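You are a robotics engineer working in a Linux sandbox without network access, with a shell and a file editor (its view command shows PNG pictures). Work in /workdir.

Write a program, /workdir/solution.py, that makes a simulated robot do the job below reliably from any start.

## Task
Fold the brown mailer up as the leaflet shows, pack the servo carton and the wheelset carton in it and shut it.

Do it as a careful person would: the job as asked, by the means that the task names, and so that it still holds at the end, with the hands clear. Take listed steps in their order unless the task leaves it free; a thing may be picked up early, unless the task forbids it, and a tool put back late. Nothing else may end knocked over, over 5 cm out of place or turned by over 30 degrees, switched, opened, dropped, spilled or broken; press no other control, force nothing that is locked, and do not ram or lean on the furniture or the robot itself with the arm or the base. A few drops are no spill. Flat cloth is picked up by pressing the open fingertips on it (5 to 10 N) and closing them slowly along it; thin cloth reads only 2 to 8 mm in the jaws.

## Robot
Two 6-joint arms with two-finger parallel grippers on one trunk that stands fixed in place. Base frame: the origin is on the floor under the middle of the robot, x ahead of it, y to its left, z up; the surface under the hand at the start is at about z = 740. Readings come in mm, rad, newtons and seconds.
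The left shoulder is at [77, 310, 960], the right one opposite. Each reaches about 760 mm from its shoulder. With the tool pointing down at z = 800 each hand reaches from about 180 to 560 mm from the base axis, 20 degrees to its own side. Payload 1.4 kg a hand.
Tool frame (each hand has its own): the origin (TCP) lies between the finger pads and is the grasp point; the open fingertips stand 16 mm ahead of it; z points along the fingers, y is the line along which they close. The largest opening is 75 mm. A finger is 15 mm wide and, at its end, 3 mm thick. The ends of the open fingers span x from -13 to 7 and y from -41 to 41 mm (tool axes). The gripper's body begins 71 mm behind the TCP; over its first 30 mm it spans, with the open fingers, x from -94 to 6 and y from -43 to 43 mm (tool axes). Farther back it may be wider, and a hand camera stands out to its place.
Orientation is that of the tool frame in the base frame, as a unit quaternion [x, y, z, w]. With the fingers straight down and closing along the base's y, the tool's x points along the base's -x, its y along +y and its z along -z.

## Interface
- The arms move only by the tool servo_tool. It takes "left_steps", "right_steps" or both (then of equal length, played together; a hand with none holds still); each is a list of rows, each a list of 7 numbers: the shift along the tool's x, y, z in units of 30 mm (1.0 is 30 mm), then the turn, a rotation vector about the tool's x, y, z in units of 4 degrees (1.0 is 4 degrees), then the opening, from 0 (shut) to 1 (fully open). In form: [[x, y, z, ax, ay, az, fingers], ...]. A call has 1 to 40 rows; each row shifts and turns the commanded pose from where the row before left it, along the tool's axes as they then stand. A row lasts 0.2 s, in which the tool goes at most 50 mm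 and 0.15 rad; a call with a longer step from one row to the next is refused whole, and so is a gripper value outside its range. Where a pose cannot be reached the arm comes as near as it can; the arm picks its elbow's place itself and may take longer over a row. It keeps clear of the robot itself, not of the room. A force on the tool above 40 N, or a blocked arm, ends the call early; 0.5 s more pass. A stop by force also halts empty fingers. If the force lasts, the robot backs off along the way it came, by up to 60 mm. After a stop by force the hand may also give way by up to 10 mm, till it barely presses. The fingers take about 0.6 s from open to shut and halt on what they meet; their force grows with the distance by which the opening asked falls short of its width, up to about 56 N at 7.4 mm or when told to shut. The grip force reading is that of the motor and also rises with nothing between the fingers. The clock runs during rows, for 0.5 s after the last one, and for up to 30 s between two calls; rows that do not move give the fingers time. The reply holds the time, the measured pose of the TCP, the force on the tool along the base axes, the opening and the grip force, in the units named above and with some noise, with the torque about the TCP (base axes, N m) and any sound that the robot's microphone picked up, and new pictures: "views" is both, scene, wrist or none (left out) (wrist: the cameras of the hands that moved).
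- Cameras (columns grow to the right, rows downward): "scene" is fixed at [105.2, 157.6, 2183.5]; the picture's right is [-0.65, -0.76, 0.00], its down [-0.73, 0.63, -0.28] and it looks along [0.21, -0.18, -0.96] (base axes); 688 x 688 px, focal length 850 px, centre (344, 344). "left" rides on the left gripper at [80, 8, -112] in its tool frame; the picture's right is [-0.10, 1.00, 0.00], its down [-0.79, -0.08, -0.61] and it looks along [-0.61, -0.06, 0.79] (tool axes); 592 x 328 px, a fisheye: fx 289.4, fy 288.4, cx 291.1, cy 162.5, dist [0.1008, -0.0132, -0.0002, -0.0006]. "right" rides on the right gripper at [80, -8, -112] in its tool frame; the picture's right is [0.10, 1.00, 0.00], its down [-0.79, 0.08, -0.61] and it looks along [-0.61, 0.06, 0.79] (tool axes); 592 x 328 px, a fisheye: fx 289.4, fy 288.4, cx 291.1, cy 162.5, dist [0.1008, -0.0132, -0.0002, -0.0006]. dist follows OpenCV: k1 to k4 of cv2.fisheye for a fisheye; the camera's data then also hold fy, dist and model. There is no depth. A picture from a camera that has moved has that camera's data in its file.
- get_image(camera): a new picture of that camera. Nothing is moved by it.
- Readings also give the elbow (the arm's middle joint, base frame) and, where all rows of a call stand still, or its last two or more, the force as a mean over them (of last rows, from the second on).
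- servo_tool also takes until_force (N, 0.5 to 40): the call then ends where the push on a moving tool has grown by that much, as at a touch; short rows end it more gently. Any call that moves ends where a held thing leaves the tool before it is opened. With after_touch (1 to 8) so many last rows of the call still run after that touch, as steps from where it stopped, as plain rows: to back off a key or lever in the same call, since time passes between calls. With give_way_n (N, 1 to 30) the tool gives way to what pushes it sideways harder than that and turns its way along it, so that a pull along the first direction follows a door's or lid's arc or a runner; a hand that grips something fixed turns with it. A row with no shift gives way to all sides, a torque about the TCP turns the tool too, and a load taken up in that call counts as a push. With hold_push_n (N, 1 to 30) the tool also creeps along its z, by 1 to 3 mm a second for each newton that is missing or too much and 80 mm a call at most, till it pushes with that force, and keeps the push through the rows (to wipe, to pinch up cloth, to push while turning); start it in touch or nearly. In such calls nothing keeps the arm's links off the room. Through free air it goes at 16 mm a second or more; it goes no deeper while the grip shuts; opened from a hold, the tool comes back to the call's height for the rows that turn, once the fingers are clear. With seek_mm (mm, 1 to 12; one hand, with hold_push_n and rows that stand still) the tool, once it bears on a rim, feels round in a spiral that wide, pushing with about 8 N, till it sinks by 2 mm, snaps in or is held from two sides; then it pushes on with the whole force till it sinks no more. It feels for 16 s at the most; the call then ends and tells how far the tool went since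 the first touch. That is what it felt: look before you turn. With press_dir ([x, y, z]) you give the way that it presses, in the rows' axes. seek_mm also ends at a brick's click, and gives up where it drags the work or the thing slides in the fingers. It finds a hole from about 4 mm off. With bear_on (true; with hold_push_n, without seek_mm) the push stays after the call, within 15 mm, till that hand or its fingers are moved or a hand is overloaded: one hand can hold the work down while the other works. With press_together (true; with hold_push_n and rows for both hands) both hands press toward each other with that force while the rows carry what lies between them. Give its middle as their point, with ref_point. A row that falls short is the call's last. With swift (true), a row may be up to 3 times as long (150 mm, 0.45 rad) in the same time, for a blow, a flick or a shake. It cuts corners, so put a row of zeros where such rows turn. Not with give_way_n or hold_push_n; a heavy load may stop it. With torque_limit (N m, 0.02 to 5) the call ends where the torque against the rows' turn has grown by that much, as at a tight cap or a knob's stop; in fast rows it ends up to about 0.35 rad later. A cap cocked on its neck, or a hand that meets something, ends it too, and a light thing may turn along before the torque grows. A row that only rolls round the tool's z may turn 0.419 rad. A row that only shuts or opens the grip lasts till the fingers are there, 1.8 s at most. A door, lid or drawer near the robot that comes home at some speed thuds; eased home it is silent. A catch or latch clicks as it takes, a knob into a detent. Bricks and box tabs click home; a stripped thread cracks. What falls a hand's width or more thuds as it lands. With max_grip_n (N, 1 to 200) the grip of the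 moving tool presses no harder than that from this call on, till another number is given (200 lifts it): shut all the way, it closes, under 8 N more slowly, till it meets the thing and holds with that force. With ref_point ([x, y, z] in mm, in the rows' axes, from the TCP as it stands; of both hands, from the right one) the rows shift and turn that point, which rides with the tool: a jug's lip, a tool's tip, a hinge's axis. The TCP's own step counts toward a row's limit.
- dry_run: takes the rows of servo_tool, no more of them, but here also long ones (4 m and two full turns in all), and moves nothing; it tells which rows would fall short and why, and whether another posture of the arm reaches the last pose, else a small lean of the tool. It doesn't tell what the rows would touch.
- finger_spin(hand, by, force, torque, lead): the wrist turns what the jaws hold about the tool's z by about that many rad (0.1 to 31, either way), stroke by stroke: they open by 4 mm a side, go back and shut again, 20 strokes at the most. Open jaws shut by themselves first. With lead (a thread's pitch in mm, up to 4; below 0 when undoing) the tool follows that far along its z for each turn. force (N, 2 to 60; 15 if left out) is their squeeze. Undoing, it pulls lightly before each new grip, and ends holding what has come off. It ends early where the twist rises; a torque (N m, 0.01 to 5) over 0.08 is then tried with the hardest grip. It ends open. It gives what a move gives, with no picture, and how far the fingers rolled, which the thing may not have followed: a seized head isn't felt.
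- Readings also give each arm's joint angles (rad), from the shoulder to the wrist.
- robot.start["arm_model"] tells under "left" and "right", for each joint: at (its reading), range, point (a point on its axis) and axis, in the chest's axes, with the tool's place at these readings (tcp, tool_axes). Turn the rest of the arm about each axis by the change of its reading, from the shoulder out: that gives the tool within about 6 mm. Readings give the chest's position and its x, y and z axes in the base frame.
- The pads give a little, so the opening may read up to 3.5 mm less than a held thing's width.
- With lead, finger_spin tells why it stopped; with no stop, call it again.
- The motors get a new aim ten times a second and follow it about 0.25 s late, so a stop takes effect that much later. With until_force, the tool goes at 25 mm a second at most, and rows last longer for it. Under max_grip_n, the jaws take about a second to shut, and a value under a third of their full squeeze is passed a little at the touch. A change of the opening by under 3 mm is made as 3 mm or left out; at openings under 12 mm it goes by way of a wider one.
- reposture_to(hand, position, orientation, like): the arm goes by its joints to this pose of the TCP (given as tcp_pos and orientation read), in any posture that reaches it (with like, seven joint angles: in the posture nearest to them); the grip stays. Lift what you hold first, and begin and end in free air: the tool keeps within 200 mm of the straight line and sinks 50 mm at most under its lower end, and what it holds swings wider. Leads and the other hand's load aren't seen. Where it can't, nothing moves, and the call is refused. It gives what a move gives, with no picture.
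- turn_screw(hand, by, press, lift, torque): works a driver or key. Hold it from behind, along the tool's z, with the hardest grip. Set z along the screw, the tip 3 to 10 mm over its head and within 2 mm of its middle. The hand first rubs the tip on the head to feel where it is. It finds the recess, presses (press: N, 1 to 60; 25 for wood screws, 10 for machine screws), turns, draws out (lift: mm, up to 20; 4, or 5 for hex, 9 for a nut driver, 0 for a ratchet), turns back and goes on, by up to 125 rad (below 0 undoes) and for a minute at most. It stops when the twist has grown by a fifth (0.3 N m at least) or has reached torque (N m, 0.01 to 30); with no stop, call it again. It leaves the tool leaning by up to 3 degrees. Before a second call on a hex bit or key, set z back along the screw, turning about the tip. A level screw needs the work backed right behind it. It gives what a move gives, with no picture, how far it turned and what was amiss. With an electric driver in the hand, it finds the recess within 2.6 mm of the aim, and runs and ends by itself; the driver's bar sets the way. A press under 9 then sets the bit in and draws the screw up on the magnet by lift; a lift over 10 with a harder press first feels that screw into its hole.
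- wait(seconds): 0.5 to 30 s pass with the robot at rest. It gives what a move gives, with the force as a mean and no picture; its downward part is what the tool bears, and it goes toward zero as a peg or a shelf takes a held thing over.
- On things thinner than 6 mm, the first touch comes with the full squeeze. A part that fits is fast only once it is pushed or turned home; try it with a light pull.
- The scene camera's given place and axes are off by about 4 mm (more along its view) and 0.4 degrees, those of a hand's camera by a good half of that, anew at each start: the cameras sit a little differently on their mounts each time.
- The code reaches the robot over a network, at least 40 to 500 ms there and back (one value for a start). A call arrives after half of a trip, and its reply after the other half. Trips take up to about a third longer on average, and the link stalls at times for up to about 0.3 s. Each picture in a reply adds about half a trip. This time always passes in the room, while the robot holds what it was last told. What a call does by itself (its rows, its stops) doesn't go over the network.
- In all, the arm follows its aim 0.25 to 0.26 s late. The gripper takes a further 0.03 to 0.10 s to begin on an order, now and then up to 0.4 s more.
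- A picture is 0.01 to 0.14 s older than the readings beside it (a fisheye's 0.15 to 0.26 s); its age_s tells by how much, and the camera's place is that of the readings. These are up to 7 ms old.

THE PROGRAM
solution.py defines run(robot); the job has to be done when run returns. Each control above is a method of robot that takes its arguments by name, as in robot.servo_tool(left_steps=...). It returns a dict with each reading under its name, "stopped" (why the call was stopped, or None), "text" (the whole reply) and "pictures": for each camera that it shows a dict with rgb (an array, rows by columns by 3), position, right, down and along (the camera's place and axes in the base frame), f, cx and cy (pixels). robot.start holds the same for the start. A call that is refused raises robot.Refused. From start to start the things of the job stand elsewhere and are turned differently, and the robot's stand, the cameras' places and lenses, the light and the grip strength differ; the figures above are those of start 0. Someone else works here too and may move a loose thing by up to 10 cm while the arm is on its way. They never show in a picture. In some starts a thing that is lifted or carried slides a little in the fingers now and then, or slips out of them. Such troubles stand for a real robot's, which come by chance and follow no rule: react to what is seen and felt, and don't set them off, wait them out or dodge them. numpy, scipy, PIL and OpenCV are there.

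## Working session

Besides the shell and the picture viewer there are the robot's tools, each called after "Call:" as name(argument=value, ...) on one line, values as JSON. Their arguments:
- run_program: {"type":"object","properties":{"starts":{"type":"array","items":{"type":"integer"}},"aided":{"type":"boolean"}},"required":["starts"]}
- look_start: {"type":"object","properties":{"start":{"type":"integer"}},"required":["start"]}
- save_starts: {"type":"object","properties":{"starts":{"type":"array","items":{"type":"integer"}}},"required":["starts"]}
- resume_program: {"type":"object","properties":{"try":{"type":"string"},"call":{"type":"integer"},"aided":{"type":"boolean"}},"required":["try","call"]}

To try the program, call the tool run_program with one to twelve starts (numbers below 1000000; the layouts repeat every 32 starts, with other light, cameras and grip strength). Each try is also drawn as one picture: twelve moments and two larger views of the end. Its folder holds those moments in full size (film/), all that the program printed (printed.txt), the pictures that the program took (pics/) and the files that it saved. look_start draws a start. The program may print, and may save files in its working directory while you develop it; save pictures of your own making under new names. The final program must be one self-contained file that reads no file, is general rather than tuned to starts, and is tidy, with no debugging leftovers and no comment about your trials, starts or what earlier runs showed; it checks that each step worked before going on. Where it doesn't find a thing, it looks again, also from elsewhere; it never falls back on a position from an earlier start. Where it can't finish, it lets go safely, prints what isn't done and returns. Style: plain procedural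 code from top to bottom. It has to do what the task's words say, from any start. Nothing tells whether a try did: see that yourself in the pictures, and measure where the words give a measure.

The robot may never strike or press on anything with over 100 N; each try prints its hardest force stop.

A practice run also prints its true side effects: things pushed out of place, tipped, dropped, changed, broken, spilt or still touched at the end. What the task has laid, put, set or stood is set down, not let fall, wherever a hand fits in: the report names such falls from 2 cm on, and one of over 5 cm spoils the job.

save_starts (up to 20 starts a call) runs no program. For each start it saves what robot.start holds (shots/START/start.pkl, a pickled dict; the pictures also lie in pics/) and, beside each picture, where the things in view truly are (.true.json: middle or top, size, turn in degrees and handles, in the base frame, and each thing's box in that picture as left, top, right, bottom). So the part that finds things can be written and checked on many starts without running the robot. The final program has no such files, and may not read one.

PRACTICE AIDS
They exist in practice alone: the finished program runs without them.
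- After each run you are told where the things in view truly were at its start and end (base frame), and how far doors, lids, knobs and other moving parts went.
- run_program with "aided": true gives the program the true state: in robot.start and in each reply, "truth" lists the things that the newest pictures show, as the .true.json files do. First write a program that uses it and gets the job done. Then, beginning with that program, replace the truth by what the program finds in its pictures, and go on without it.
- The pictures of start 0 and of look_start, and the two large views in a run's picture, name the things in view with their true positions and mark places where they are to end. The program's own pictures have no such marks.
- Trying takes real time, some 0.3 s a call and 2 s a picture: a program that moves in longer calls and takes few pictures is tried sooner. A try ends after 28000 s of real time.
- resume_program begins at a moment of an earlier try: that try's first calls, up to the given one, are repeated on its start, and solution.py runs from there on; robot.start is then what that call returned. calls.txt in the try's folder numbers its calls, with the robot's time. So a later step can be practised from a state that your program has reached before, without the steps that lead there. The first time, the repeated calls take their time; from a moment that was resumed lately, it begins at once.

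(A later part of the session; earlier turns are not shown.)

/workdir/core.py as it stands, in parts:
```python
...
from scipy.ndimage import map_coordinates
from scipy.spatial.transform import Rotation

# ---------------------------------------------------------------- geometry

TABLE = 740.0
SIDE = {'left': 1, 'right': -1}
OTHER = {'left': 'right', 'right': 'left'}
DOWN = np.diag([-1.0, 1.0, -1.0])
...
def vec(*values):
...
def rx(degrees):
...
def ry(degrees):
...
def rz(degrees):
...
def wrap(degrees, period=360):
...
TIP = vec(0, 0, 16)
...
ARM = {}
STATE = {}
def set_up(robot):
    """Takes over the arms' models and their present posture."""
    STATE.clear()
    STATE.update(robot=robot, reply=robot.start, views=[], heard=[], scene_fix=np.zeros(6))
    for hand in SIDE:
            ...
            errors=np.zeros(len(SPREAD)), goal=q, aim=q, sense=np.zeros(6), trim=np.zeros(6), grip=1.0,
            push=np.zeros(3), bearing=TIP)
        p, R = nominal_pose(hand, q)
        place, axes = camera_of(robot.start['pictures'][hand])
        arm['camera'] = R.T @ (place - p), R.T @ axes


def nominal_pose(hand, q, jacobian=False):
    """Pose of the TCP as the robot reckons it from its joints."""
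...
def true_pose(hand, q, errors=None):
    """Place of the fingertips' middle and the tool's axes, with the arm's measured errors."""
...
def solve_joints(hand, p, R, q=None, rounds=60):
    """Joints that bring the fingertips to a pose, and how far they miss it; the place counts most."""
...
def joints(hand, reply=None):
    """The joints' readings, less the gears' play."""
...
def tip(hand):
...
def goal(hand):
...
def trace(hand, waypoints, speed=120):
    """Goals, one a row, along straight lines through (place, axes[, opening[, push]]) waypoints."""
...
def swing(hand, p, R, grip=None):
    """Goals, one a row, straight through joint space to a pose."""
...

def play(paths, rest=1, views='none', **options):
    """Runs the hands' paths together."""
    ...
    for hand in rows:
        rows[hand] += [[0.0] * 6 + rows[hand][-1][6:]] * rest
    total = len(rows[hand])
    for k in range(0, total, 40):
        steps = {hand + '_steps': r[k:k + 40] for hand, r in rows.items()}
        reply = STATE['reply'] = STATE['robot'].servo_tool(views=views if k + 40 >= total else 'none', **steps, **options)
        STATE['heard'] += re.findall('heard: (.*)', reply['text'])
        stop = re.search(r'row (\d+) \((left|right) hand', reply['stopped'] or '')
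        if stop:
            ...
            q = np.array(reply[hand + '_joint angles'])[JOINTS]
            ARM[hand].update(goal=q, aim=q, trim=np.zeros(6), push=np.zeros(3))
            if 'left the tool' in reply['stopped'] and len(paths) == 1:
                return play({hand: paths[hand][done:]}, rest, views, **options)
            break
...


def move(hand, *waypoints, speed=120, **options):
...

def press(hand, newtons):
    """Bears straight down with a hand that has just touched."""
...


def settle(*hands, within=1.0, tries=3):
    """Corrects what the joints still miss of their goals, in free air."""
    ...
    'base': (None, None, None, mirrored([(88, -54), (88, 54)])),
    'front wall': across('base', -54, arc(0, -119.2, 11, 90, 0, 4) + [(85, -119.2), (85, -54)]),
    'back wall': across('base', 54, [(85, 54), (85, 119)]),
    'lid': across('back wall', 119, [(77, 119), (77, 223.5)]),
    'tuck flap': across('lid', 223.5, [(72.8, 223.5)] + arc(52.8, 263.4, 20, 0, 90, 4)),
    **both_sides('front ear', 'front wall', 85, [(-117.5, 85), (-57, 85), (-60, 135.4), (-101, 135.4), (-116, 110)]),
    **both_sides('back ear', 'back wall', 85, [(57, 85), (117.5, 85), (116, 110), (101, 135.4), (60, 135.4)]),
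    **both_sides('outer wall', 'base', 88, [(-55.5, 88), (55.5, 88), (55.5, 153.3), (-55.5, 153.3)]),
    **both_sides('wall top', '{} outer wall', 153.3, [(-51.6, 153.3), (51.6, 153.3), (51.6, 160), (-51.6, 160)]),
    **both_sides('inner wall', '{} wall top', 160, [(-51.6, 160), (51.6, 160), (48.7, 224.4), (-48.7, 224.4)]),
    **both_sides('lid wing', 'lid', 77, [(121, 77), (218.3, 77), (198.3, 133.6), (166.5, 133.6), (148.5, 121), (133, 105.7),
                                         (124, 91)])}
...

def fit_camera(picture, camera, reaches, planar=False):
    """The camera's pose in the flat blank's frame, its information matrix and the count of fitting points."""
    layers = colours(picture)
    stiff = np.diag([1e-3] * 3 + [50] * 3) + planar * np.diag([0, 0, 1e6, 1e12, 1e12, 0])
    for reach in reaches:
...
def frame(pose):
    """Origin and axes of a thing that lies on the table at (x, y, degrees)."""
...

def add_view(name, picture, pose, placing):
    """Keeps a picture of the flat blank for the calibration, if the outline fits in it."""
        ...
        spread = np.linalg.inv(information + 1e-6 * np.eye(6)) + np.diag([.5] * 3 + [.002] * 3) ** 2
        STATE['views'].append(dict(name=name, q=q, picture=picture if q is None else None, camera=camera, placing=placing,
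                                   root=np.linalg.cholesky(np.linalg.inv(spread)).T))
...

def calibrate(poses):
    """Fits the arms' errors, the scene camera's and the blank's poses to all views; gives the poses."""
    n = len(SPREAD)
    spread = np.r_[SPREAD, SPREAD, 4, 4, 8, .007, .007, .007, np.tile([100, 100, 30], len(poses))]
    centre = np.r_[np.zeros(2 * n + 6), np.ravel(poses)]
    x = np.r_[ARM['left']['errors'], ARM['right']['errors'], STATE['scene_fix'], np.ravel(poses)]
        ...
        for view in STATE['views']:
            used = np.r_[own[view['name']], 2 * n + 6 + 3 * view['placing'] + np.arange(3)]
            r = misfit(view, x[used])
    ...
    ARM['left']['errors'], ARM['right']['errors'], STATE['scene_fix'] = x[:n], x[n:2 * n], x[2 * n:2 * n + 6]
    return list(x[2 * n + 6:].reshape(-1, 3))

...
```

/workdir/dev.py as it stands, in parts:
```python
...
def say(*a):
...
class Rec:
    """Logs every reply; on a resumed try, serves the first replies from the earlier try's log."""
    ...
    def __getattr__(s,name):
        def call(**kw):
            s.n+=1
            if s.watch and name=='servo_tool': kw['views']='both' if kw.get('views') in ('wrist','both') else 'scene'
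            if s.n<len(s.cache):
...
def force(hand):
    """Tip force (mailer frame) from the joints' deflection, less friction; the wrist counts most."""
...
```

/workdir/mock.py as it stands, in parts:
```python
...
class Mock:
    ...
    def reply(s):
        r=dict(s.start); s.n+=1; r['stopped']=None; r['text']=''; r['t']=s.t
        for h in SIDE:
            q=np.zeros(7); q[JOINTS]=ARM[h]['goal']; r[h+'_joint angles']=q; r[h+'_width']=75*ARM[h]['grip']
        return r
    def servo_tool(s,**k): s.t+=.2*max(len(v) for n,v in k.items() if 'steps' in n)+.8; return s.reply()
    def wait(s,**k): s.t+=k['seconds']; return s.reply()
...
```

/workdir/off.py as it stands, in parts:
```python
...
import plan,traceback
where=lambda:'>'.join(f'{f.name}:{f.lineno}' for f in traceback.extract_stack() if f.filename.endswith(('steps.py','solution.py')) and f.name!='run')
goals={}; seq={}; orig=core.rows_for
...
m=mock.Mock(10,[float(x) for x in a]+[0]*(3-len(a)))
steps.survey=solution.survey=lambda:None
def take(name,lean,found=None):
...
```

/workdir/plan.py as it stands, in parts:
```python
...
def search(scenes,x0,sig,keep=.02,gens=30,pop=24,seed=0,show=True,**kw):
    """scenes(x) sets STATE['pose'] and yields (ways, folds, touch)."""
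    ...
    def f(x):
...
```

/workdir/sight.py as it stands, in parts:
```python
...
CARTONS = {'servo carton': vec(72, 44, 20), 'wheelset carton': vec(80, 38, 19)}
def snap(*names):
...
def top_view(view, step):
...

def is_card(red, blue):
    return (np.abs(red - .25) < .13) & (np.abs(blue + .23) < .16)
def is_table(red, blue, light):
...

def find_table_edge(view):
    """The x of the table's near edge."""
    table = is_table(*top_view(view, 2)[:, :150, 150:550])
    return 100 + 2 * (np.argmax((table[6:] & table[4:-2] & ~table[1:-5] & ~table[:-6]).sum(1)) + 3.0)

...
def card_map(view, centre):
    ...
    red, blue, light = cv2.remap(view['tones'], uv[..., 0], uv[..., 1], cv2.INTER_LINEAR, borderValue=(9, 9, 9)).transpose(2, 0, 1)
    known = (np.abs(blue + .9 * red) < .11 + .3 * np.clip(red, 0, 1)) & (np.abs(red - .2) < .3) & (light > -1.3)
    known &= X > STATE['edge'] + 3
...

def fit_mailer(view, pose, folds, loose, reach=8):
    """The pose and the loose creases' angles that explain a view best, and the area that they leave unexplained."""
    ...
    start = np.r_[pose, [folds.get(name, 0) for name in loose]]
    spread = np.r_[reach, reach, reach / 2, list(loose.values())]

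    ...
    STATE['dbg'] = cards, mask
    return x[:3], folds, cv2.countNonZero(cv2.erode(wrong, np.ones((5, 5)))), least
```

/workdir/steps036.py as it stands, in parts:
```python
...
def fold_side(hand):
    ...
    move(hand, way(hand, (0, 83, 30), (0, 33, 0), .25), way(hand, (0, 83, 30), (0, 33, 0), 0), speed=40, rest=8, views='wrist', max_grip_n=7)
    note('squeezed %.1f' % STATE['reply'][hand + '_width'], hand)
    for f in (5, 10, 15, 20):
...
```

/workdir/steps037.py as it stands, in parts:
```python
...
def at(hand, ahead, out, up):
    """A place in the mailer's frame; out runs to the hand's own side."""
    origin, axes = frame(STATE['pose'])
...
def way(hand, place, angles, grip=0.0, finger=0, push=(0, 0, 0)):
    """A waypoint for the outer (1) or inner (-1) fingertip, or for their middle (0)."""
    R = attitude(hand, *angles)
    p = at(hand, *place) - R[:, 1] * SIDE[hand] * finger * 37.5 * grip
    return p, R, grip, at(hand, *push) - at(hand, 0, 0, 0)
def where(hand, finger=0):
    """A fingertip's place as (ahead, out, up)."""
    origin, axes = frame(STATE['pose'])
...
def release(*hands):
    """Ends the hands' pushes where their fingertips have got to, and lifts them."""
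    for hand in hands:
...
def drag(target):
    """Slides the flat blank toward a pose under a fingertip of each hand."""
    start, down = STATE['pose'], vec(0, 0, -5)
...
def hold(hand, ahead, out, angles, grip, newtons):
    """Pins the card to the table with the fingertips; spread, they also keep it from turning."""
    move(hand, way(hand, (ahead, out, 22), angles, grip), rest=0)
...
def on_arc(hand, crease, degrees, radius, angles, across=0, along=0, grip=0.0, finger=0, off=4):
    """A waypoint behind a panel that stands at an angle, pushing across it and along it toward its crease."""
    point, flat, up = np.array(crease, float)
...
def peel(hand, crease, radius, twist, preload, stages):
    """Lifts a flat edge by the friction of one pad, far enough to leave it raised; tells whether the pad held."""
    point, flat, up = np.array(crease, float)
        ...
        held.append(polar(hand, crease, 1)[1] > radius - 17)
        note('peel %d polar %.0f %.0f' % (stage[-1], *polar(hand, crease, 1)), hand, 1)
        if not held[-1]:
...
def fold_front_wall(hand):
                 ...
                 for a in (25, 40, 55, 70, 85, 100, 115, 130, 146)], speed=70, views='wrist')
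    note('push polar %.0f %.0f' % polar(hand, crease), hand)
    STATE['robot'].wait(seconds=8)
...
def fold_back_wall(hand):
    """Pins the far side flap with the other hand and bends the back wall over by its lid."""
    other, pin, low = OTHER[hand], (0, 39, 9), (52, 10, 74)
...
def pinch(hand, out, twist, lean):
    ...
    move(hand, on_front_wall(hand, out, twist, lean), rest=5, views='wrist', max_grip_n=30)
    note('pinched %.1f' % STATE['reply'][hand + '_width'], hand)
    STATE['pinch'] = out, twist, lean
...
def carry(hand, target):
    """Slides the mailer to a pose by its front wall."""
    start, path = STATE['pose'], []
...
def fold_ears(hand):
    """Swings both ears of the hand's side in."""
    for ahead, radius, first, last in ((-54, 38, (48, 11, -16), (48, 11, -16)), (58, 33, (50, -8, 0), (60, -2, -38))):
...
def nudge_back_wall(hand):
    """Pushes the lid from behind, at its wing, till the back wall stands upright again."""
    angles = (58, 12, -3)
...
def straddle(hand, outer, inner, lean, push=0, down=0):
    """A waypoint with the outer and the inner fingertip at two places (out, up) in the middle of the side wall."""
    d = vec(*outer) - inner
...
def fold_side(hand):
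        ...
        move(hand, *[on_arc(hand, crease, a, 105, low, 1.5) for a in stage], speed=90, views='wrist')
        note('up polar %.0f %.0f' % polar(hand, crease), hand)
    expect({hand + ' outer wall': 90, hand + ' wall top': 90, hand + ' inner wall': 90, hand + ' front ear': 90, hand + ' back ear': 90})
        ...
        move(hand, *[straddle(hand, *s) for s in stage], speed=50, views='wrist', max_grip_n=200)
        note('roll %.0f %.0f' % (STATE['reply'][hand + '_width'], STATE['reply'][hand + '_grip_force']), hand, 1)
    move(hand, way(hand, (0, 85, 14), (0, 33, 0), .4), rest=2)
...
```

```bash
cd /workdir && cp steps.py steps040.py && cp core.py core040.py && python3 - <<'E'
s=open('core.py').read()
s=s.replace("push=np.zeros(3), bearing=TIP)","push=np.zeros(3), bearing=TIP, lost=False)")
s=s.replace("views=[], heard=[], scene_fix","views=[], heard=[], folds={}, loose={}, scene_fix")
s=s.replace("def play(paths, rest=1, views='none', **options):","def play(paths, rest=1, **options):")
s=s.replace("servo_tool(views=views if k + 40 >= total else 'none', **steps, **options)","servo_tool(**steps, **options)")
s=s.replace("""    total = len(rows[hand])
    for k in range(0, total, 40):""","""    for k in range(0, len(rows[hand]), 40):""")
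s=s.replace("rest, views, **options)","rest, **options)")
s=s.replace("""        stop = re.search(""","""        for hand in re.findall('(left|right) hand out of reach', reply['text']):
            ARM[hand]['lost'] = True
        stop = re.search(""")
s=s.replace("trim=np.zeros(6), push=np.zeros(3))\n            if 'left","trim=np.zeros(6), push=np.zeros(3), lost=False)\n            if 'left")
i=s.index("def press(hand"); j=s.index("def settle")
s=s[:i]+s[j:]
s=s.replace("""def settle(*hands""","""def regain(hand):
    \"\"\"Sends an arm that has strayed from its aim there by its joints, in free air.\"\"\"
    arm = ARM[hand]
    if arm['lost'] or np.linalg.norm(tip(hand) - goal(hand)[0]) > 30:
        say('regain', hand, arm['lost'], tip(hand) - goal(hand)[0])
        p, R = nominal_pose(hand, arm['aim'])
        STATE['reply'] = STATE['robot'].reposture_to(hand=hand, position=p.tolist(), like=np.insert(arm['aim'], 2, 0).tolist(),
                                                     orientation=Rotation.from_matrix(R).as_quat().tolist())
        arm['lost'] = False
        say('regained', tip(hand) - goal(hand)[0])


def settle(*hands""")
s=s.replace("import Rotation\n","import Rotation\nfrom dev import say\n",1)
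# single placing
s=s.replace("def add_view(name, picture, pose, placing):","def add_view(name, picture, pose):").replace(", camera=camera, placing=placing,",", camera=camera,")
s=s.replace('''def calibrate(poses):
    """Fits the arms' errors, the scene camera's and the blank's poses to all views; gives the poses."""''','''def calibrate(pose):
    """Fits the arms' errors, the scene camera's and the blank's pose to all views; gives the pose."""''')
s=s.replace("np.tile([100, 100, 30], len(poses))]","100, 100, 30]").replace("np.ravel(poses)","pose").replace("2 * n + 6 + 3 * view['placing'] + np.arange(3)","2 * n + 6 + np.arange(3)")
s=s.replace("return list(x[2 * n + 6:].reshape(-1, 3))","return x[-3:]")
s=s.replace("def fit_camera(picture, camera, reaches, planar=False):","def fit_camera(picture, camera, reaches):").replace(" + planar * np.diag([0, 0, 1e6, 1e12, 1e12, 0])","")
open('core.py','w').write(s)

s=open('sight.py').read()
i=s.index("def is_card"); j=s.index("def find_table_edge")
s=s[:i]+s[j:]
s=s.replace("""    table = is_table(*top_view(view, 2)[:, :150, 150:550])
""","""    red, blue, light = top_view(view, 2)[:, :150, 150:550]
    table = (np.abs(red) < .07) & (np.abs(blue) < .1) & (np.abs(light + .3) < .55)
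""")
s=s.replace("< .11 + .3 * np.clip(red, 0, 1)","< .085 + .35 * np.clip(red, 0, 1)")
s=s.replace("def fit_mailer(view, pose, folds, loose, reach=8):","""def search_mailer(view, folds, angles):
    \"\"\"The mailer's rough pose, wherever it lies.\"\"\"
    centre = vec(430, -30)
    cards = np.pad(cv2.resize(card_map(view, centre), (152, 152), interpolation=cv2.INTER_AREA), 52)
    best = (-np.inf, None)
    for angle in angles:
        shape = cv2.resize(np.float32(silhouette(view, centre, (*centre, angle), folds)), (152, 152), interpolation=cv2.INTER_AREA)
        pattern = 2 * shape - cv2.dilate(shape, np.ones((7, 7)))
        _, score, _, (column, row) = cv2.minMaxLoc(cv2.matchTemplate(cards, pattern, cv2.TM_CCORR))
        if score > best[0]:
            best = score, vec(*(centre + 5 * vec(row - 52, column - 52)), wrap(angle))
    return best[1]


def fit_mailer(view, pose, folds, loose):""")
s=s.replace("""    \"\"\"The pose and the loose creases' angles that explain a view best, and the area that they leave unexplained.\"\"\"""","""    \"\"\"The pose and the loose creases' angles that explain a view best, with their cost and the area left unexplained.\"\"\"""")
s=s.replace("np.r_[reach, reach, reach / 2, list","np.r_[8, 8, 4, list")
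s=s.replace("return x[:3], folds, cv2.countNonZero(cv2.erode(wrong, np.ones((5, 5)))), least","return dict(pose=x[:3], folds=folds, cost=least, wrong=cv2.countNonZero(cv2.erode(wrong, np.ones((5, 5)))))")
open('sight.py','w').write(s)

s=open('dev.py').read()
s=s.replace("if s.watch and name=='servo_tool': kw['views']='both' if kw.get('views') in ('wrist','both') else 'scene'","if s.watch and name=='servo_tool' and any(not any(v[-1][:6]) for k,v in kw.items() if 'steps' in k): kw['views']=s.watch if isinstance(s.watch,str) else 'scene'")
open('dev.py','w').write(s)
E
cat > steps.py <<'E'
from sight import *

CARD = 3.0


class Stop(Exception):
    """The job cannot go on."""


def note(tag, hand=None, finger=0):
    rb = STATE['robot']
    miss = STATE.pop('miss', 0)
    more = (hand[0], where(hand, finger), 'f', __import__('dev').force(hand)) if hand else ()
    say(rb.n, round(STATE['reply']['t']), tag, *more, *(('MISS', miss) if miss > .5 else ()))


# ---------------------------------------------------------------- the mailer's frame

def at(hand, ahead, out, up):
    """A place in the mailer's frame; out runs to the hand's own side."""
    origin, axes = frame(STATE['pose'])
    return origin + axes @ vec(ahead, SIDE[hand] * out, up)


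def way(hand, place, angles, grip=0.0, finger=0, push=(0, 0, 0)):
    """A waypoint for the outer (1) or inner (-1) fingertip, or for their middle (0).

    The tool is leant to its camera's side, tilted outward, and twisted so that the camera swings outward."""
    (tilt, lean, twist), s = angles, SIDE[hand]
    R = rz(STATE['pose'][2] - s * twist) @ rx(-s * tilt) @ ry(-lean) @ DOWN
    return at(hand, *place) - R[:, 1] * s * finger * 37.5 * grip, R, grip, at(hand, *push) - at(hand, 0, 0, 0)


def where(hand, finger=0):
    """A fingertip's place as (ahead, out, up)."""
    origin, axes = frame(STATE['pose'])
    p, R = true_pose(hand, joints(hand))
    p = p + R[:, 1] * SIDE[hand] * finger * STATE['reply'][hand + '_width'] / 2
    return axes.T @ (p - origin) * vec(1, SIDE[hand], 1)


def on_arc(hand, crease, degrees, radius, angles, across=0, along=0, grip=0.0, finger=0, off=4):
    """A waypoint behind a panel that stands at an angle, pushing across it and along it toward its crease."""
    point, flat, up = np.array(crease, float)
    c, s = np.cos(np.radians(degrees)), np.sin(np.radians(degrees))
    radial, normal = c * flat + s * up, c * up - s * flat
    return way(hand, point + radius * radial - off * normal, angles, grip, finger, across * normal - along * radial)


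def polar(hand, crease, finger=0):
    """A fingertip's angle about a crease and its distance from it."""
    point, flat, up = np.array(crease, float)
    d = where(hand, finger) - point
    return np.degrees(np.arctan2(d @ up, d @ flat)), np.hypot(d @ up, d @ flat)


def expect(folds, spread=0):
    """Notes the angles that creases should have now, and how far they may be off."""
    STATE['folds'].update(folds)
    STATE['loose'] = {name: s for name, s in {**STATE['loose'], **dict.fromkeys(folds, spread)}.items() if s}


def look(*failures):
    """Finds the mailer again; tells whether it is folded as expected rather than in one of these other ways."""
    view, = snap('scene')
    cases = [(STATE['folds'], STATE['loose'])]
    cases += [({**STATE['folds'], **failure}, {**STATE['loose'], **dict.fromkeys(failure, 12)}) for failure in failures]
    fits = [fit_mailer(view, STATE['pose'], *case) for case in cases]
    if min(fit['wrong'] for fit in fits) > 120:
        for k, (folds, loose) in enumerate(cases):
            rough = search_mailer(view, folds, STATE['pose'][2] + np.arange(-48, 49, 4))
            starts = [rough] + [STATE['pose'] + change for change in ((10, 0, 0), (-10, 0, 0), (0, 10, 4), (0, -10, -4))]
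            fits[k] = min([fit_mailer(view, start, folds, loose) for start in starts] + [fits[k]], key=lambda fit: fit['cost'] + fit['wrong'])
    best = int(np.argmin([fit['cost'] + fit['wrong'] + 120 * (k > 0) for k, fit in enumerate(fits)]))
    STATE.update(pose=fits[best]['pose'], folds=fits[best]['folds'], loose=cases[best][1], wrong=fits[best]['wrong'])
    say(STATE['robot'].n, 'look', STATE['pose'], 'err', STATE['pose'] - STATE['robot'].pose(), 'wrong', STATE['wrong'], [round(f['cost'] + f['wrong'] - fits[0]['cost'] - fits[0]['wrong']) for f in fits[1:]], ' '.join('%s=%.0f' % (''.join(w[0] for w in n.split()), STATE['folds'][n]) for n in STATE['loose']), '|', STATE['robot'].angles())
    return best == 0


def park(*hands):
    play({hand: swing(hand, vec(280, 430 * SIDE[hand], 930), DOWN, 1) for hand in hands})
    for hand in hands:
        regain(hand)


def aside(hand):
    move(hand, way(hand, (-70, 200, 130), (30, 15, 20)), speed=250)
    regain(hand)


def release(*hands):
    """Ends the hands' pushes where their fingertips have got to, and lifts them."""
    for hand in hands:
        ARM[hand].update(goal=joints(hand), trim=np.zeros(6))
    play({hand: trace(hand, [goal(hand), (goal(hand)[0] + [0, 0, 40], goal(hand)[1])]) for hand in hands})


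# ---------------------------------------------------------------- getting ready

def survey():
    """Finds the flat blank; pictures of it from several postures give the arms' true geometry."""
    for attempt in range(4):
        view, = snap('scene')
        STATE.update(edge=find_table_edge(view), views=[])
        pose = STATE['pose'] = fit_mailer(view, search_mailer(view, {}, range(0, 360, 4)), {}, {})['pose']
        add_view('scene', view['picture'], pose)
        for hand, s in SIDE.items():
            for yaw, head, tilt, distance in ((-40, 0, 0, 260), (-130, -40, 25, 230), (-20, -130, 35, 220), (60, -40, 30, 230), (-70, 30, 35, 240)):
                R = rz(head * s) @ ry(-tilt) @ rz((yaw - head) * s) @ DOWN
                p = vec(min(pose[0] + 20, 430), pose[1] + 20 * s, TABLE + distance - 130 + 15 * attempt) + R @ vec(-30, 0, 0)
                reply = play({hand: swing(hand, p, R)}, rest=2, views='wrist')
                add_view(hand, reply['pictures'][hand], pose)
            park(hand)
        look()
        cameras = [view['name'] for view in STATE['views']]
        if np.abs(STATE['pose'] - pose).max() < 3 and 'scene' in cameras and all(cameras.count(hand) >= 3 for hand in SIDE):
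            STATE['pose'] = calibrate(pose)
            say('cal', STATE['pose'], STATE['edge'], [round(float(v['misfit']), 1) for v in STATE['views']])
            return
    raise Stop('the flat mailer was not found')


def drag(target):
    """Slides the flat blank toward a pose under a fingertip of each hand."""
    start, down = STATE['pose'], vec(0, 0, -5)
    angle = wrap(target[2] - start[2])
    angle = np.clip(1.4 * angle + np.clip(3 * angle, -9, 9), -60, 60)
    axes = {hand: rz(-50 * s) @ ry(-30) @ DOWN for hand, s in SIDE.items()}
    spots = {hand: [vec(*(start + (target - start) * k)[:2], TABLE + 4) + rz(angle * (k - .5)) @ vec(-10, 85 * s, 0)
                    for k in np.linspace(0, 1, 6)] for hand, s in SIDE.items()}
    if min(tip(hand)[2] for hand in SIDE) > TABLE + 100:
        play({hand: swing(hand, spots[hand][0] + [0, 0, 60], axes[hand], 0) for hand in SIDE}, rest=0)
        if look() and np.abs(STATE['pose'] - start).max() > 8:
            return
    play({hand: trace(hand, [(spots[hand][0] + [0, 0, 18], axes[hand])]) for hand in SIDE}, rest=0)
    play({hand: trace(hand, [(spots[hand][0], axes[hand])], 40) for hand in SIDE}, rest=0)
    play({hand: trace(hand, [(spots[hand][0], axes[hand], 0, down)]) for hand in SIDE}, rest=0)
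    shift = {hand: tip(hand) - spots[hand][0] for hand in SIDE}
    rows = int(max(np.linalg.norm(spots[hand][1] - spots[hand][0]) for hand in SIDE) / 14) + 1
    paths = {hand: [] for hand in SIDE}
    for hand in SIDE:
        for a, b in zip(spots[hand], spots[hand][1:]):
            pull = 3 * (b - a) / (np.linalg.norm(b - a) + .5)
            paths[hand] += [(solve_joints(hand, a + (b - a) * k / rows, axes[hand], ARM[hand]['goal'])[0], 0, down + pull)
                            for k in range(1, rows + 1)]
    play(paths)
    for _ in range(2):
        short = {hand: (spots[hand][-1] + shift[hand] - tip(hand)) * [1, 1, 0] for hand in SIDE}
        if max(np.linalg.norm(v) for v in short.values()) < 4:
            break
        play({hand: trace(hand, [(goal(hand)[0] + np.clip(short[hand], -20, 20), axes[hand], 0, ARM[hand]['push'])], 60)
              for hand in SIDE})
    release(*SIDE)
    STATE['pose'] = vec(*target[:2], start[2] + angle * .6)
    look()


def lay_out(hand):
    """Brings the blank before the robot, with its front wall toward this hand."""
    target = vec(388, 40 * SIDE[hand], -74 * SIDE[hand])
    for _ in range(8):
        drag(target)
        if abs(wrap(STATE['pose'][2] - target[2])) < 6 and np.linalg.norm((STATE['pose'] - target)[:2]) < 18:
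            play({hand: trace(hand, [(goal(hand)[0] + [0, 60 * s, 50], goal(hand)[1])]) for hand, s in SIDE.items()})
            return
    raise Stop('the flat mailer could not be slid into reach')


# ---------------------------------------------------------------- front and back wall

def hold(hand, ahead, out, angles, grip, newtons):
    """Pins the card to the table with the fingertips; spread, they also keep it from turning."""
    move(hand, way(hand, (ahead, out, 22), angles, grip), rest=0)
    move(hand, way(hand, (ahead, out, 4), angles, grip), speed=40, rest=0)
    move(hand, way(hand, (ahead, out, 4), angles, grip, push=(0, 0, -newtons)), speed=80)
    note('hold', hand)


def peel(hand, crease, radius, twist, preload, stages):
    """Lifts a flat edge by the friction of one pad, far enough to leave it raised; tells whether the pad held."""
    point, flat, up = np.array(crease, float)
    grip, edge = .4, point + radius * flat
    move(hand, way(hand, edge + 8 * flat + 16 * up, (12, 0, twist), grip, 1), rest=0)
    move(hand, way(hand, edge + 8 * flat - 3 * up, (12, 0, twist), grip, 1, -5 * up), speed=30)
    low = where(hand, 1)[2] * up
    move(hand, way(hand, edge - flat + low - up, (12, 0, twist), grip, 1, -2 * flat - 5 * up),
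         way(hand, edge - flat + low - 2 * up, (12, 0, twist), grip, 1, -preload * flat - 5 * up), speed=40)
    note('edge', hand, 1)
    crease, held = (point + low, flat, up), []
    for stage in stages:
        move(hand, *[on_arc(hand, crease, a, radius - 2, (max(min(12 + a, 22) - a, -14), 0, twist), min(a / 8, 1.2), preload, grip, 1, 0)
                     for a in stage], speed=100, rest=0)
        held.append(polar(hand, crease, 1)[1] > radius - 25)
        note('peel %d polar %.0f %.0f' % (stage[-1], *polar(hand, crease, 1)), hand, 1)
        if not held[-1]:
            break
    a = stage[-1]
    move(hand, *[on_arc(hand, crease, a - d, radius + r, (max(22 - a + d, -14), 0, twist), 0, 0, grip, 1, 0)
                 for d, r in ((3, 0), (10, 8), (16, 28))])
    return held[0]


def raise_front_half(hand):
    """Peels the front edge up while the other hand pins the back wall, which leaves both creases a little bent."""
    other, pin = OTHER[hand], (25, 8, 90)
    for _ in range(4):
        play({other: swing(other, *way(other, (80, -26, 70), pin)[:3]),
              hand: swing(hand, *way(hand, (-128, 26, 70), (12, 0, -90), .4, 1)[:3])}, rest=0)
        hold(other, 80, -26, pin, 0, 14)
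        look()
        if peel(hand, ((54, 26, 0), (-1, 0, 0), (0, 0, 1)), 173, -90, 8, ((2, 5, 10, 16, 22, 28), (33, 38, 43))):
            expect({'back wall': 8}, 4)
            return
        release(other)
        look()
    raise Stop('the front wall could not be lifted off the table')


def fold_front_wall(hand):
    """Gets a fingertip under the front wall and bends it far enough over to stay upright."""
    other, pin, low = OTHER[hand], (35, 10, 90), (53, 3, -98)
    crease = (-54, 26, 1.5), (-1, 0, 0), (0, 0, 1)
    for _ in range(3):
        if STATE['folds'].get('front wall', 0) < 25:
            raise_front_half(hand)
        move(hand, way(hand, (-145, 26, 30), low), way(hand, (-135, 26, 4), low), rest=0)
        move(hand, way(hand, (-108, 26, 4), low), speed=60)
        note('under', hand)
        release(other)
        move(other, way(other, (10, -26, 50), pin))
        hold(other, 0, -26, pin, 0, 14)
        move(hand, *[on_arc(hand, crease, a, max(45, 58 - a / 5), (min(53, 75 - a / 3.2), 3, -98), 4 + 2 * (a > 140), 1)
                     for a in (25, 40, 55, 70, 85, 100, 115, 130, 146)], speed=70)
        note('push polar %.0f %.0f' % polar(hand, crease), hand)
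        STATE['robot'].wait(seconds=8)
        move(hand, *[on_arc(hand, crease, a, 48, (35, 0, -90)) for a in (120, 100, 70)], way(hand, (-150, 26, 90), (35, 0, -90)))
        expect({'front wall': 81}, 4)
        if look({'front wall': 10}, {'front wall': 45}):
            return
        release(other)
    raise Stop('the front wall does not stay up')


def fold_back_wall(hand):
    """Pins the far side flap with the other hand and bends the back wall over by its lid."""
    other, pin, low = OTHER[hand], (0, 39, 9), (52, 10, 74)
    crease = (54, -32, 1.5), (1, 0, 0), (0, 0, 1)
    for attempt in range(3):
        move(other, way(other, (-110, 120, 100), (15, 20, -45), .75), way(other, (-22, 197, 70), pin, .65), rest=0)
        hold(other, -22, 197, pin, .65, 14)
        if not attempt:
            release(hand)
            move(hand, way(hand, (150, -32, 90), (35, 10, 85)), speed=200, rest=0)
        move(hand, way(hand, (305, -32, 70), low), speed=200, rest=0)
        look()
        move(hand, way(hand, (300, -32, 5), low), way(hand, (250, -32, 5), low), speed=80)
        note('under', hand)
        move(hand, *[on_arc(hand, crease, a, np.interp(a, (60, 130), (192, 150)),
                            low + np.clip((a - 70) / 70, 0, 1) * vec(-14, 0, 14), 1.3 + (a > 140))
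                     for a in (10, 25, 40, 55, 70, 85, 100, 115, 130, 140, 148)])
        note('push polar %.0f %.0f' % polar(hand, crease), hand)
        STATE['robot'].wait(seconds=8)
        move(hand, *[on_arc(hand, crease, a, 152, (45, 10, 80)) for a in (130, 110, 90, 70)])
        release(other)
        move(other, way(other, (-90, 150, 110), (10, 15, -45), .5), speed=200, rest=0)
        park(hand)
        expect({'back wall': 78}, 8)
        expect({'lid': 4})
        if look({'back wall': 8}, {'back wall': 40}):
            return
    raise Stop('the back wall does not stay up')


# ---------------------------------------------------------------- holding the box

def on_front_wall(hand, out, twist, lean, up=46, grip=0.0, push=0, wall=None):
    """A waypoint that takes the front wall by its faces."""
    slant = 90 - (wall or STATE['folds']['front wall'])
    return way(hand, (-53.5 - up * np.tan(np.radians(slant)), out, up), (-slant * np.sign(twist), lean, twist), grip, 0, (0, 0, -push))


def pinch(hand, *hold):
    """Takes the standing front wall."""
    STATE['hold'] = hold
    for _ in range(4):
        move(hand, on_front_wall(hand, *hold, 95, .6), speed=200, rest=0)
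        move(hand, on_front_wall(hand, *hold, 46, .6), rest=0)
        settle(hand)
        width = move(hand, on_front_wall(hand, *hold), rest=5, max_grip_n=30)[hand + '_width']
        note('pinched %.1f' % width, hand)
        if 1 < width < 5:
            return
        unpinch(hand)
        aside(hand)
        look()
    raise Stop('the front wall could not be gripped')


def unpinch(hand):
    ARM[hand].update(goal=joints(hand), trim=np.zeros(6))
    move(hand, (*goal(hand), 0), (*goal(hand), .5), rest=2)
    move(hand, on_front_wall(hand, *STATE['hold'], 100, .5), rest=0)


def carry(hand, target):
    """Slides the mailer to a pose by its front wall."""
    start, path = STATE['pose'], []
    for k in np.linspace(0, 1, 5)[1:]:
        STATE['pose'] = start + k * (target - start)
        path.append(on_front_wall(hand, *STATE['hold']))
    move(hand, *path, speed=90)
    settle(hand)


def take_hold(hand, out=48, target=None):
    """Grips the front wall, slides the mailer to a pose if asked, and bears down with the wall upright."""
    move(hand, way(hand, (-60, 170, 120), (20, 20, 30), .6), speed=200, rest=0)
    pinch(hand, out, 90, 31)
    if target is not None:
        carry(hand, target)
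    STATE['pose'] = STATE['pose'] - [*(frame(STATE['pose'])[1][:2, 0] * .2 * (90 - STATE['folds']['front wall'])), 0]
    move(hand, on_front_wall(hand, out, 90, 31, push=8, wall=90))
    expect({'front wall': 90})
    look()


def let_go(hand):
    move(hand, on_front_wall(hand, *STATE['hold']))
    unpinch(hand)
    aside(hand)
    if not STATE['latched']:
        expect({'front wall': 82})
    look()


def turn_square(hand):
    """Turns the mailer till its front wall faces the robot, and leaves the other hand holding it."""
    other, s = OTHER[hand], SIDE[hand]
    expect({'front wall': 82})
    pinch(hand, 0, -90, 0)
    carry(hand, vec(410, 50 * s, -22 * s))
    unpinch(hand)
    park(hand)
    look()
    for _ in range(3):
        play({other: swing(other, *way(other, (-60, 170, 120), (20, 20, 30), .6)[:3])}, rest=0)
        take_hold(other, 24, WORK)
        if np.abs((STATE['pose'] - WORK) / [15, 15, 5]).max() < 1:
            return
        let_go(other)
    raise Stop('the mailer could not be turned square')


WORK = vec(420, 0, 0)


# ---------------------------------------------------------------- ears and side walls

def swing_flap(hand, crease, radius, first, last, top, off, exit, seconds):
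    """Comes in behind a standing flap from the side and pushes it round its upright crease."""
    angles = {a: np.add(first, a / 145 * np.subtract(last, first)) for a in range(0, top + 1, 20)}
    move(hand, on_arc(hand, crease, 0, radius + 60, first, off=off), speed=160, rest=0)
    move(hand, on_arc(hand, crease, 0, radius + 2, first, off=off), rest=0)
    move(hand, *[on_arc(hand, crease, a, radius, angles[a], 2, off=6) for a in range(20, top + 1, 20)], speed=60, rest=5 * seconds)
    note('flap polar %.0f %.0f' % polar(hand, crease), hand)
    move(hand, *[on_arc(hand, crease, a, radius, angles[a], off=6) for a in range(top - 20, 50, -40)], way(hand, exit, angles[60]))


def nudge_back_wall(hand):
    """Pushes the lid from behind, at its wing, till the back wall stands upright again."""
    angles = (58, 12, -3)
    inside, outside = (((54, out, 1.5), (1, 0, 0), (0, 0, 1)) for out in (117, 170))
    move(hand, on_arc(hand, outside, 48, 123, angles), on_arc(hand, inside, 48, 123, angles), speed=160, rest=0)
    move(hand, *[on_arc(hand, inside, a, 123, angles, .5) for a in (65, 80, 98)], speed=80)
    note('nudged', hand)
    move(hand, on_arc(hand, inside, 78, 123, angles), speed=30, rest=0)
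    move(hand, on_arc(hand, outside, 74, 123, angles))
    expect({'back wall': 80}, 6)


def fold_ears(hand):
    """Swings both ears of the hand's side in."""
    front, back = hand + ' front ear', hand + ' back ear'
    swing_flap(hand, ((-54, 85, 22), (0, 1, 0), (1, 0, 0)), 38, (48, 11, -16), (48, 11, -16), 140, 18, (-32, 170, 40), 2)
    expect({front: 80})
    for _ in range(3):
        if STATE['folds']['back wall'] < 72:
            nudge_back_wall(hand)
        slope = np.tan(np.radians(90 - STATE['folds']['back wall']))
        swing_flap(hand, ((54 + 22 * slope, 85, 22), (0, 1, 0), (-1, 0, 0)), 33, (50, -8, 0), (60, -2, -38), 140, 14 + 35 * slope, (35, 170, 40), 2)
        nudge_back_wall(hand)
        aside(hand)
        expect({back: 78})
        if look({back: 0}):
            return
    raise Stop(f'the {back} does not stay in')


def straddle(hand, outer, inner, lean, push):
    """A waypoint with the outer and the inner fingertip at two places (out, up) in the middle of the side wall."""
    d = vec(*outer) - inner
    return way(hand, (0, *outer), (np.degrees(np.arctan2(-d[1], d[0])), lean, 0), np.linalg.norm(d) / 75, 1, (0, -push, 0))


def roll_side(hand, flat):
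    """Stands the outer wall up and rolls the inner wall over the ears; tells whether the fingers then hold both."""
    crease, low = ((0, 88, 1.5), (0, 1, 0), (0, 0, 1)), (53, 10, 0)
    if flat:
        move(hand, way(hand, (0, 235, 50), (12, 0, 0), .4, 1), speed=200, rest=0)
        peel(hand, ((0, 88, 0), (0, 1, 0), (0, 0, 1)), 136, 0, 5.5, ((2, 5, 10, 16, 22, 28),))
    move(hand, way(hand, (0, 250, 25), low), way(hand, (0, 240, 5), low), rest=0)
    move(hand, way(hand, (0, 200, 5), low), speed=80)
    note('under', hand)
    move(hand, *[on_arc(hand, crease, a, 105 if flat else 55, low, 1.5) for a in (15, 30, 45, 60, 75, 88)], speed=90)
    note('up polar %.0f %.0f' % polar(hand, crease), hand)
    stages = [((103, 60), (70, 114), 15, 2), ((92, 52), (50, 102), 24, 3), ((91, 56), (37, 72), 33, 3), ((91, 38), (45, 38), 33, 3),
              ((91, 20), (62, 20), 33, 2)]
    move(hand, *[straddle(hand, *stage) for stage in stages[0 if flat else 1:]], speed=50, max_grip_n=200)
    note('rolled', hand, 1)
    width = move(hand, way(hand, (27, 83, 12), (0, 38, 0), .3), way(hand, (27, 84, 10), (0, 38, 0), 0),
                 speed=40, rest=8, max_grip_n=10)[hand + '_width']
    note('squeezed %.1f' % width, hand)
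    return 7 < width < 30


def press_home(hand):
    """Tips the squeezing hand till its palm bears on the wall's top, and presses till the tabs click."""
    ARM[hand]['bearing'] = vec(3, 0, -75)
    for newtons in (8, 16, 22, 27, 31, 34):
        move(hand, way(hand, (27, 84, 12), (0, 51, 0), 0, 0, (0, 0, -newtons)), speed=40, rest=3)
        note('palm %d w %.1f lean %.1f' % (newtons, STATE['reply'][hand + '_width'], np.degrees(np.arccos(-true_pose(hand, joints(hand))[1][2, 2]))), hand)
        if 'click' in str(STATE['heard']) and newtons > 20:
            break
    move(hand, way(hand, (27, 84, 13), (0, 50, 0)), rest=0)
    ARM[hand]['bearing'] = TIP


def fold_side(hand):
    """Folds the side wall of the hand's side and locks its tabs in the base."""
    walls, flat = [hand + ' outer wall', hand + ' wall top', hand + ' inner wall'], True
    for _ in range(4):
        STATE['heard'] = []
        if roll_side(hand, flat):
            press_home(hand)
        move(hand, way(hand, (27, 84, 14), (0, 42, 0), .4), rest=2)
        move(hand, way(hand, (0, 85, 95), (0, 33, 0), .4), rest=0)
        aside(hand)
        expect(dict.fromkeys(walls + [hand + ' front ear', hand + ' back ear'], 90))
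        expect({'back wall': 85}, 4)
        if look(dict(zip(walls, (0, 10, 5))), dict(zip(walls, (55, 45, 60)))) and 'click' in str(STATE['heard']):
            STATE['latched'] = True
            return
        flat = STATE['folds'][walls[0]] < 25
        if flat:
            fold_ears(hand)
    raise Stop(f'the {hand} side wall does not lock')


# ---------------------------------------------------------------- cartons

def locate(name):
    """Looks for a carton from above and, failing that, from both hands in several places."""
    for spot in (None, (280, 430), (300, 250), (420, 300), (200, 330)):
        if spot:
            play({hand: swing(hand, vec(spot[0], spot[1] * s, 1020), DOWN, 1) for hand, s in SIDE.items()}, rest=2)
        found = find_carton(name, snap('scene')) or find_carton(name, snap(*SIDE))
        if found:
            return found
    raise Stop(f'the {name} is nowhere to be seen')


def over_carton(hand, pose, lean, height):
    """A waypoint across a carton's width, of the two the one that suits the arm better."""
    def strain(R):
        q, miss = solve_joints(hand, p, R)
        return miss + abs(q[5]) + abs(q[3])

    p = vec(pose[0], pose[1], TABLE + height)
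    return p, min((rz(pose[2] + half) @ ry(-lean) @ DOWN for half in (0, 180)), key=strain)


def take(name, lean, found=None):
    """Grips a carton where a close look shows it; gives the hand and the carton's size as it lies."""
    for _ in range(6):
        pose, size = found or locate(name)
        hand = 'left' if pose[1] > 0 else 'right'
        p, R = over_carton(hand, pose, lean, size[2] - 12)
        play({hand: swing(hand, p + [0, 0, 50] - 25 * R[:, 2] + 25 * R[:, 0] * [1, 1, 0], R, 1)}, rest=2)
        found = find_carton(name, snap(hand))
        note('hover %s %s' % (pose, found and found[0]))
        if not found:
            park(hand)
        elif np.linalg.norm((found[0] - pose)[:2]) < 25 and abs(wrap(found[0][2] - pose[2], 180)) < 20:
            p, R = vec(*found[0][:2], p[2]), rz(wrap(found[0][2] - pose[2], 180)) @ R
            move(hand, (p + [0, 0, 30], R), (p, R), speed=100, rest=0)
            settle(hand, within=2, tries=1)
            width = move(hand, (p, R, 0), rest=6, max_grip_n=10)[hand + '_width']
            note('took %.1f %.1f' % (width, STATE['reply'][hand + '_grip_force']))
            if abs(width - size[1] + 1) < 5:
                return hand, size
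            move(hand, (p, R, 1), (p + [0, 0, 90], R), rest=0)
            park(hand)
            found = None
    raise Stop(f'the {name} could not be gripped')


def put_down(hand, size, p, R):
    """Lowers the carton to its place and lets go; tells whether it was still in the hand."""
    move(hand, (p + [0, 0, 12], R), speed=100, rest=0)
    width = move(hand, (p - [0, 0, 2], R), speed=30)[hand + '_width']
    note('put %.1f' % width, hand)
    move(hand, (p - [0, 0, 2], R, (size[1] + 9) / 75), rest=2)
    move(hand, (p + [0, 0, 95], R), speed=100, rest=0)
    return width > size[1] - 6


def set_aside(name):
    """Takes a carton out of the way of the blank's flaps; gives how it then lies."""
    for _ in range(4):
        hand, size = take(name, 20)
        (p, R), spot = goal(hand), vec(400, 400 * SIDE[hand], 0)
        there, axes = over_carton(hand, spot, 20, size[2] - 12)
        move(hand, (p + [0, 0, 25], R), speed=60, rest=0)
        move(hand, (there + [0, 0, 25], axes), rest=0)
        done = put_down(hand, size, there, axes)
        park(hand)
        if done:
            return spot, size
    raise Stop(f'the {name} keeps slipping out of the fingers')


def is_packed(name):
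    origin, axes = frame(STATE['pose'])
    middles = [(patch.mean(0) - origin[:2]) @ axes[:2, :2] for patch in carton_patches(snap('scene')[0], name)]
    say('packed', middles)
    return any(abs(ahead) < 45 and abs(out) < 70 for ahead, out in middles)


def pack(name, found):
    """Lays a carton into its half of the box."""
    for _ in range(4):
        hand, size = take(name, 32, found)
        p, R = goal(hand)
        move(hand, (p + [0, 0, 25], R), speed=60)
        look()
        there, axes = way(hand, (3, 27, CARD + size[2] - 12), (0, 32, 0))[:2]
        move(hand, (at(hand, 0, 230, 35), axes), (at(hand, 0, 150, 95), axes), (there + [0, 0, 85], axes), rest=0)
        settle(hand, within=2, tries=1)
        put_down(hand, size, there, axes)
        aside(hand)
        park(hand)
        look()
        if is_packed(name):
            return
        found = None
    raise Stop(f'the {name} is not in the box')


# ---------------------------------------------------------------- lid

def fold_wing(hand):
    """Bends the lid's wing far enough over to stay square."""
    wing = hand + ' lid wing'
    for _ in range(3):
        ahead = 54 + 102 * np.tan(np.radians(90 - STATE['folds']['back wall'])) - 2
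        swing_flap(hand, ((ahead, 77, 102), (0, 1, 0), (-1, 0, 0)), 35, (55, -3, 0), (60, -2, -38), 160, 24, (20, 180, 110), 5)
        aside(hand)
        expect({wing: 85})
        expect({'lid': 3}, 6)
        if look({wing: 0}):
            return
    raise Stop(f'the {wing} does not stay in')


def on_lid(lid, radius, tuck=None, off=3):
    """A place (ahead, up) on the lid's outer face, or on the tuck flap's."""
    def along(degrees):
        return vec(-np.sin(np.radians(degrees)), np.cos(np.radians(degrees)))

    if tuck is None:
        return vec(54, 66.5) + radius * along(lid) + off * along(lid - 90)
    return vec(54, 66.5) + 104.5 * along(lid) + radius * along(lid + tuck) + off * along(lid + tuck - 90)


def fork(hand, rear, front, down=0):
    """A waypoint with the fingertips at two places (ahead, up), one behind the other."""
    d = rear - front
    return way(hand, (rear[0], 0, rear[1]), (np.degrees(np.arctan2(-d[1], d[0])), 15, 90), np.linalg.norm(d) / 75, 1, (0, 0, -down))


def behind_lid(hand, lid, radius, off=4, newtons=0):
    """A waypoint with the shut fingertips on the lid's outer face."""
    ahead, up = on_lid(lid, radius, off=off)
    push = -newtons * vec(np.cos(np.radians(lid)), 0, np.sin(np.radians(lid)))
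    return way(hand, (ahead, 0, up), (5 - lid / 18, 38 - lid / 4, 90), 0, 0, push)


def shut_lid(hand):
    play({hand: swing(hand, *way(hand, (85, 170, 160), (5, 38, 90))[:3])}, rest=0)
    move(hand, behind_lid(hand, 0, 95, 32), rest=0)
    for part in ((0, 15), (28,), (40,), (55, 70), (86,)):
        move(hand, *[behind_lid(hand, a, 95 - a / 3.5, 4, a / 35) for a in part], speed=60)
        note('lid %d %s' % (part[-1], STATE['robot'].pose()), hand)
    for lid, tuck in ((86, 0), (82, 35), (76, 65), (66, 85), (54, 100), (50, 118), (62, 114)):
        move(hand, fork(hand, on_lid(lid, 68), on_lid(lid, 37, tuck), 4), speed=50, max_grip_n=200)
        note('fork %d %d w %.0f %s' % (lid, tuck, STATE['reply'][hand + '_width'], STATE['robot'].pose()), hand, 1)
    for lid in (74, 86):
        move(hand, fork(hand, on_lid(lid, 68), vec(-58, 76), 4), speed=50)
        note('down %d' % lid, hand, 1)
    move(hand, behind_lid(hand, 90, 95, 15), behind_lid(hand, 90, 95, 3, 8), speed=50, rest=10)
    note('pressed', hand)
    move(hand, behind_lid(hand, 90, 95, 3), behind_lid(hand, 90, 95, 80), speed=50)
    note('shut', hand)


# ---------------------------------------------------------------- the job

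def job():
    STATE['latched'] = False
    park(*SIDE)
    survey()
    lying = {name: set_aside(name) for name in CARTONS}
    look()
    first = 'left' if STATE['pose'][2] < 0 else 'right'
    second = OTHER[first]
    lay_out(first)
    fold_front_wall(first)
    fold_back_wall(second)
    turn_square(first)
    play({first: swing(first, *way(first, (-70, 200, 110), (48, 11, -16))[:3])}, rest=0)
    fold_ears(first)
    let_go(second)
    take_hold(first)
    fold_ears(second)
    fold_side(second)
    let_go(first)
    take_hold(second)
    fold_side(first)
    let_go(second)
    park(*SIDE)
    for name in CARTONS:
        pack(name, lying[name])
    STATE['robot'].watch = 'both'
    for hand in SIDE:
        play({hand: swing(hand, *way(hand, (-70, 200, 130), (30, 15, 20))[:3]) for hand in SIDE}, rest=0)
        take_hold(OTHER[hand])
        fold_wing(hand)
        let_go(OTHER[hand])
    park(*SIDE)
    look()
    shut_lid('right')
    park('right')
E
cat > solution.py <<'E'
import sys; sys.path.insert(0,'/workdir')
from steps import *
from dev import Rec
def run(robot):
    robot=Rec(robot) if hasattr(robot,'dry_run') else robot
    set_up(robot)
    try: job()
    except Stop as e: say('STOP',e)
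E
python3 - <<'E'
s=open('/workdir/off.py').read()
i=s.index("steps.survey=")
s=s[:i]+'''steps.survey=lambda:core.STATE.update(pose=m.p)
steps.look=lambda *a:True
steps.is_packed=lambda n:True
def take(name,lean,found=None):
    h='left' if name[0]=='s' else 'right'; size=steps.CARTONS[name]; pose=found[0] if found else core.vec(480,300*core.SIDE[h],40)
    core.play({h:core.swing(h,*steps.over_carton(h,pose,lean,85),1)}); core.move(h,(*steps.over_carton(h,pose,lean,8),size[1]/75)); return h,size
steps.take=take
drag=steps.drag
steps.drag=lambda t:(drag(t),core.STATE.update(pose=m.p))
solution.run(m)
print(''.join(l for l in open('notes.txt') if any(w in l for w in ('MISS','GAP','BODY','HIT','STOP')) or len(sys.argv)>2)); print('t',m.t)
'''
s=s.replace("and f.name!='run'","and f.name not in ('run','job')")
open('/workdir/off.py','w').write(s)
s=open('/workdir/mock.py').read()
s=s.replace("r['text']='';","r['text']='heard: click';").replace("r[h+'_width']=75*ARM[h]['grip']","r[h+'_width']=max(75*ARM[h]['grip'],{30:3,10:10}.get(getattr(s,'g',0),0))")
s=s.replace("def servo_tool(s,**k): s.t+=","def servo_tool(s,**k): s.g=k.get('max_grip_n',0); s.t+=")
open('/workdir/mock.py','w').write(s)
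E
python3 off.py 395,34,-73 | grep -v "HIT.*press_home\|HIT.*roll_side" | cut -c1-200
```

```text
54 HIT fold_back_wall:256 r.fin:TF0@7/9
55 HIT fold_back_wall:258 r.fin:TF0@0/26
68 BODY right 145.9
69 BODY right 145.9
70 BODY right 159.2
81 HIT fold_ears:384>swing_flap:364 l.fin:LFE0@4/15
82 HIT fold_ears:384>swing_flap:366 l.fin:LFE0@0/7
85 HIT fold_ears:390>swing_flap:364 l.fin:LBE0@6/15
103 HIT fold_ears:384>swing_flap:364 r.fin:RFE0@4/15
104 HIT fold_ears:384>swing_flap:366 r.fin:RFE0@0/7
107 HIT fold_ears:390>swing_flap:364 r.fin:RBE0@5/15
123 GAP fold_side:443>roll_side:418 12.6 tip/tool row 20/23
129 HIT fold_side:445 r.fin:RFE0@0/2 r.fin:RBE0@0/2 r.body:RFE5@0/2
153 GAP fold_side:443>roll_side:418 7.1 tool/tool row 20/23
159 HIT fold_side:445 l.fin:LFE0@0/2 l.fin:LBE0@0/2 l.body:LFE5@0/2
198 HIT fold_wing:566>swing_flap:364 l.fin:LLW0@5/17
200 HIT fold_wing:566>swing_flap:366 l.fin:LLW0@0/9
217 HIT fold_wing:566>swing_flap:364 r.fin:RLW0@2/17
219 HIT fold_wing:566>swing_flap:366 r.fin:RLW0@0/9
227 HIT shut_lid:600 r.fin:TF0@7/8 r.body:TF3@7/8
228 HIT shut_lid:602 r.fin:TF0@0/6 r.body:TF0@1/6
229 HIT shut_lid:602 r.body:TF1@1/2
230 HIT shut_lid:602 r.body:TF3@0/2

t 548.3999999999996
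```

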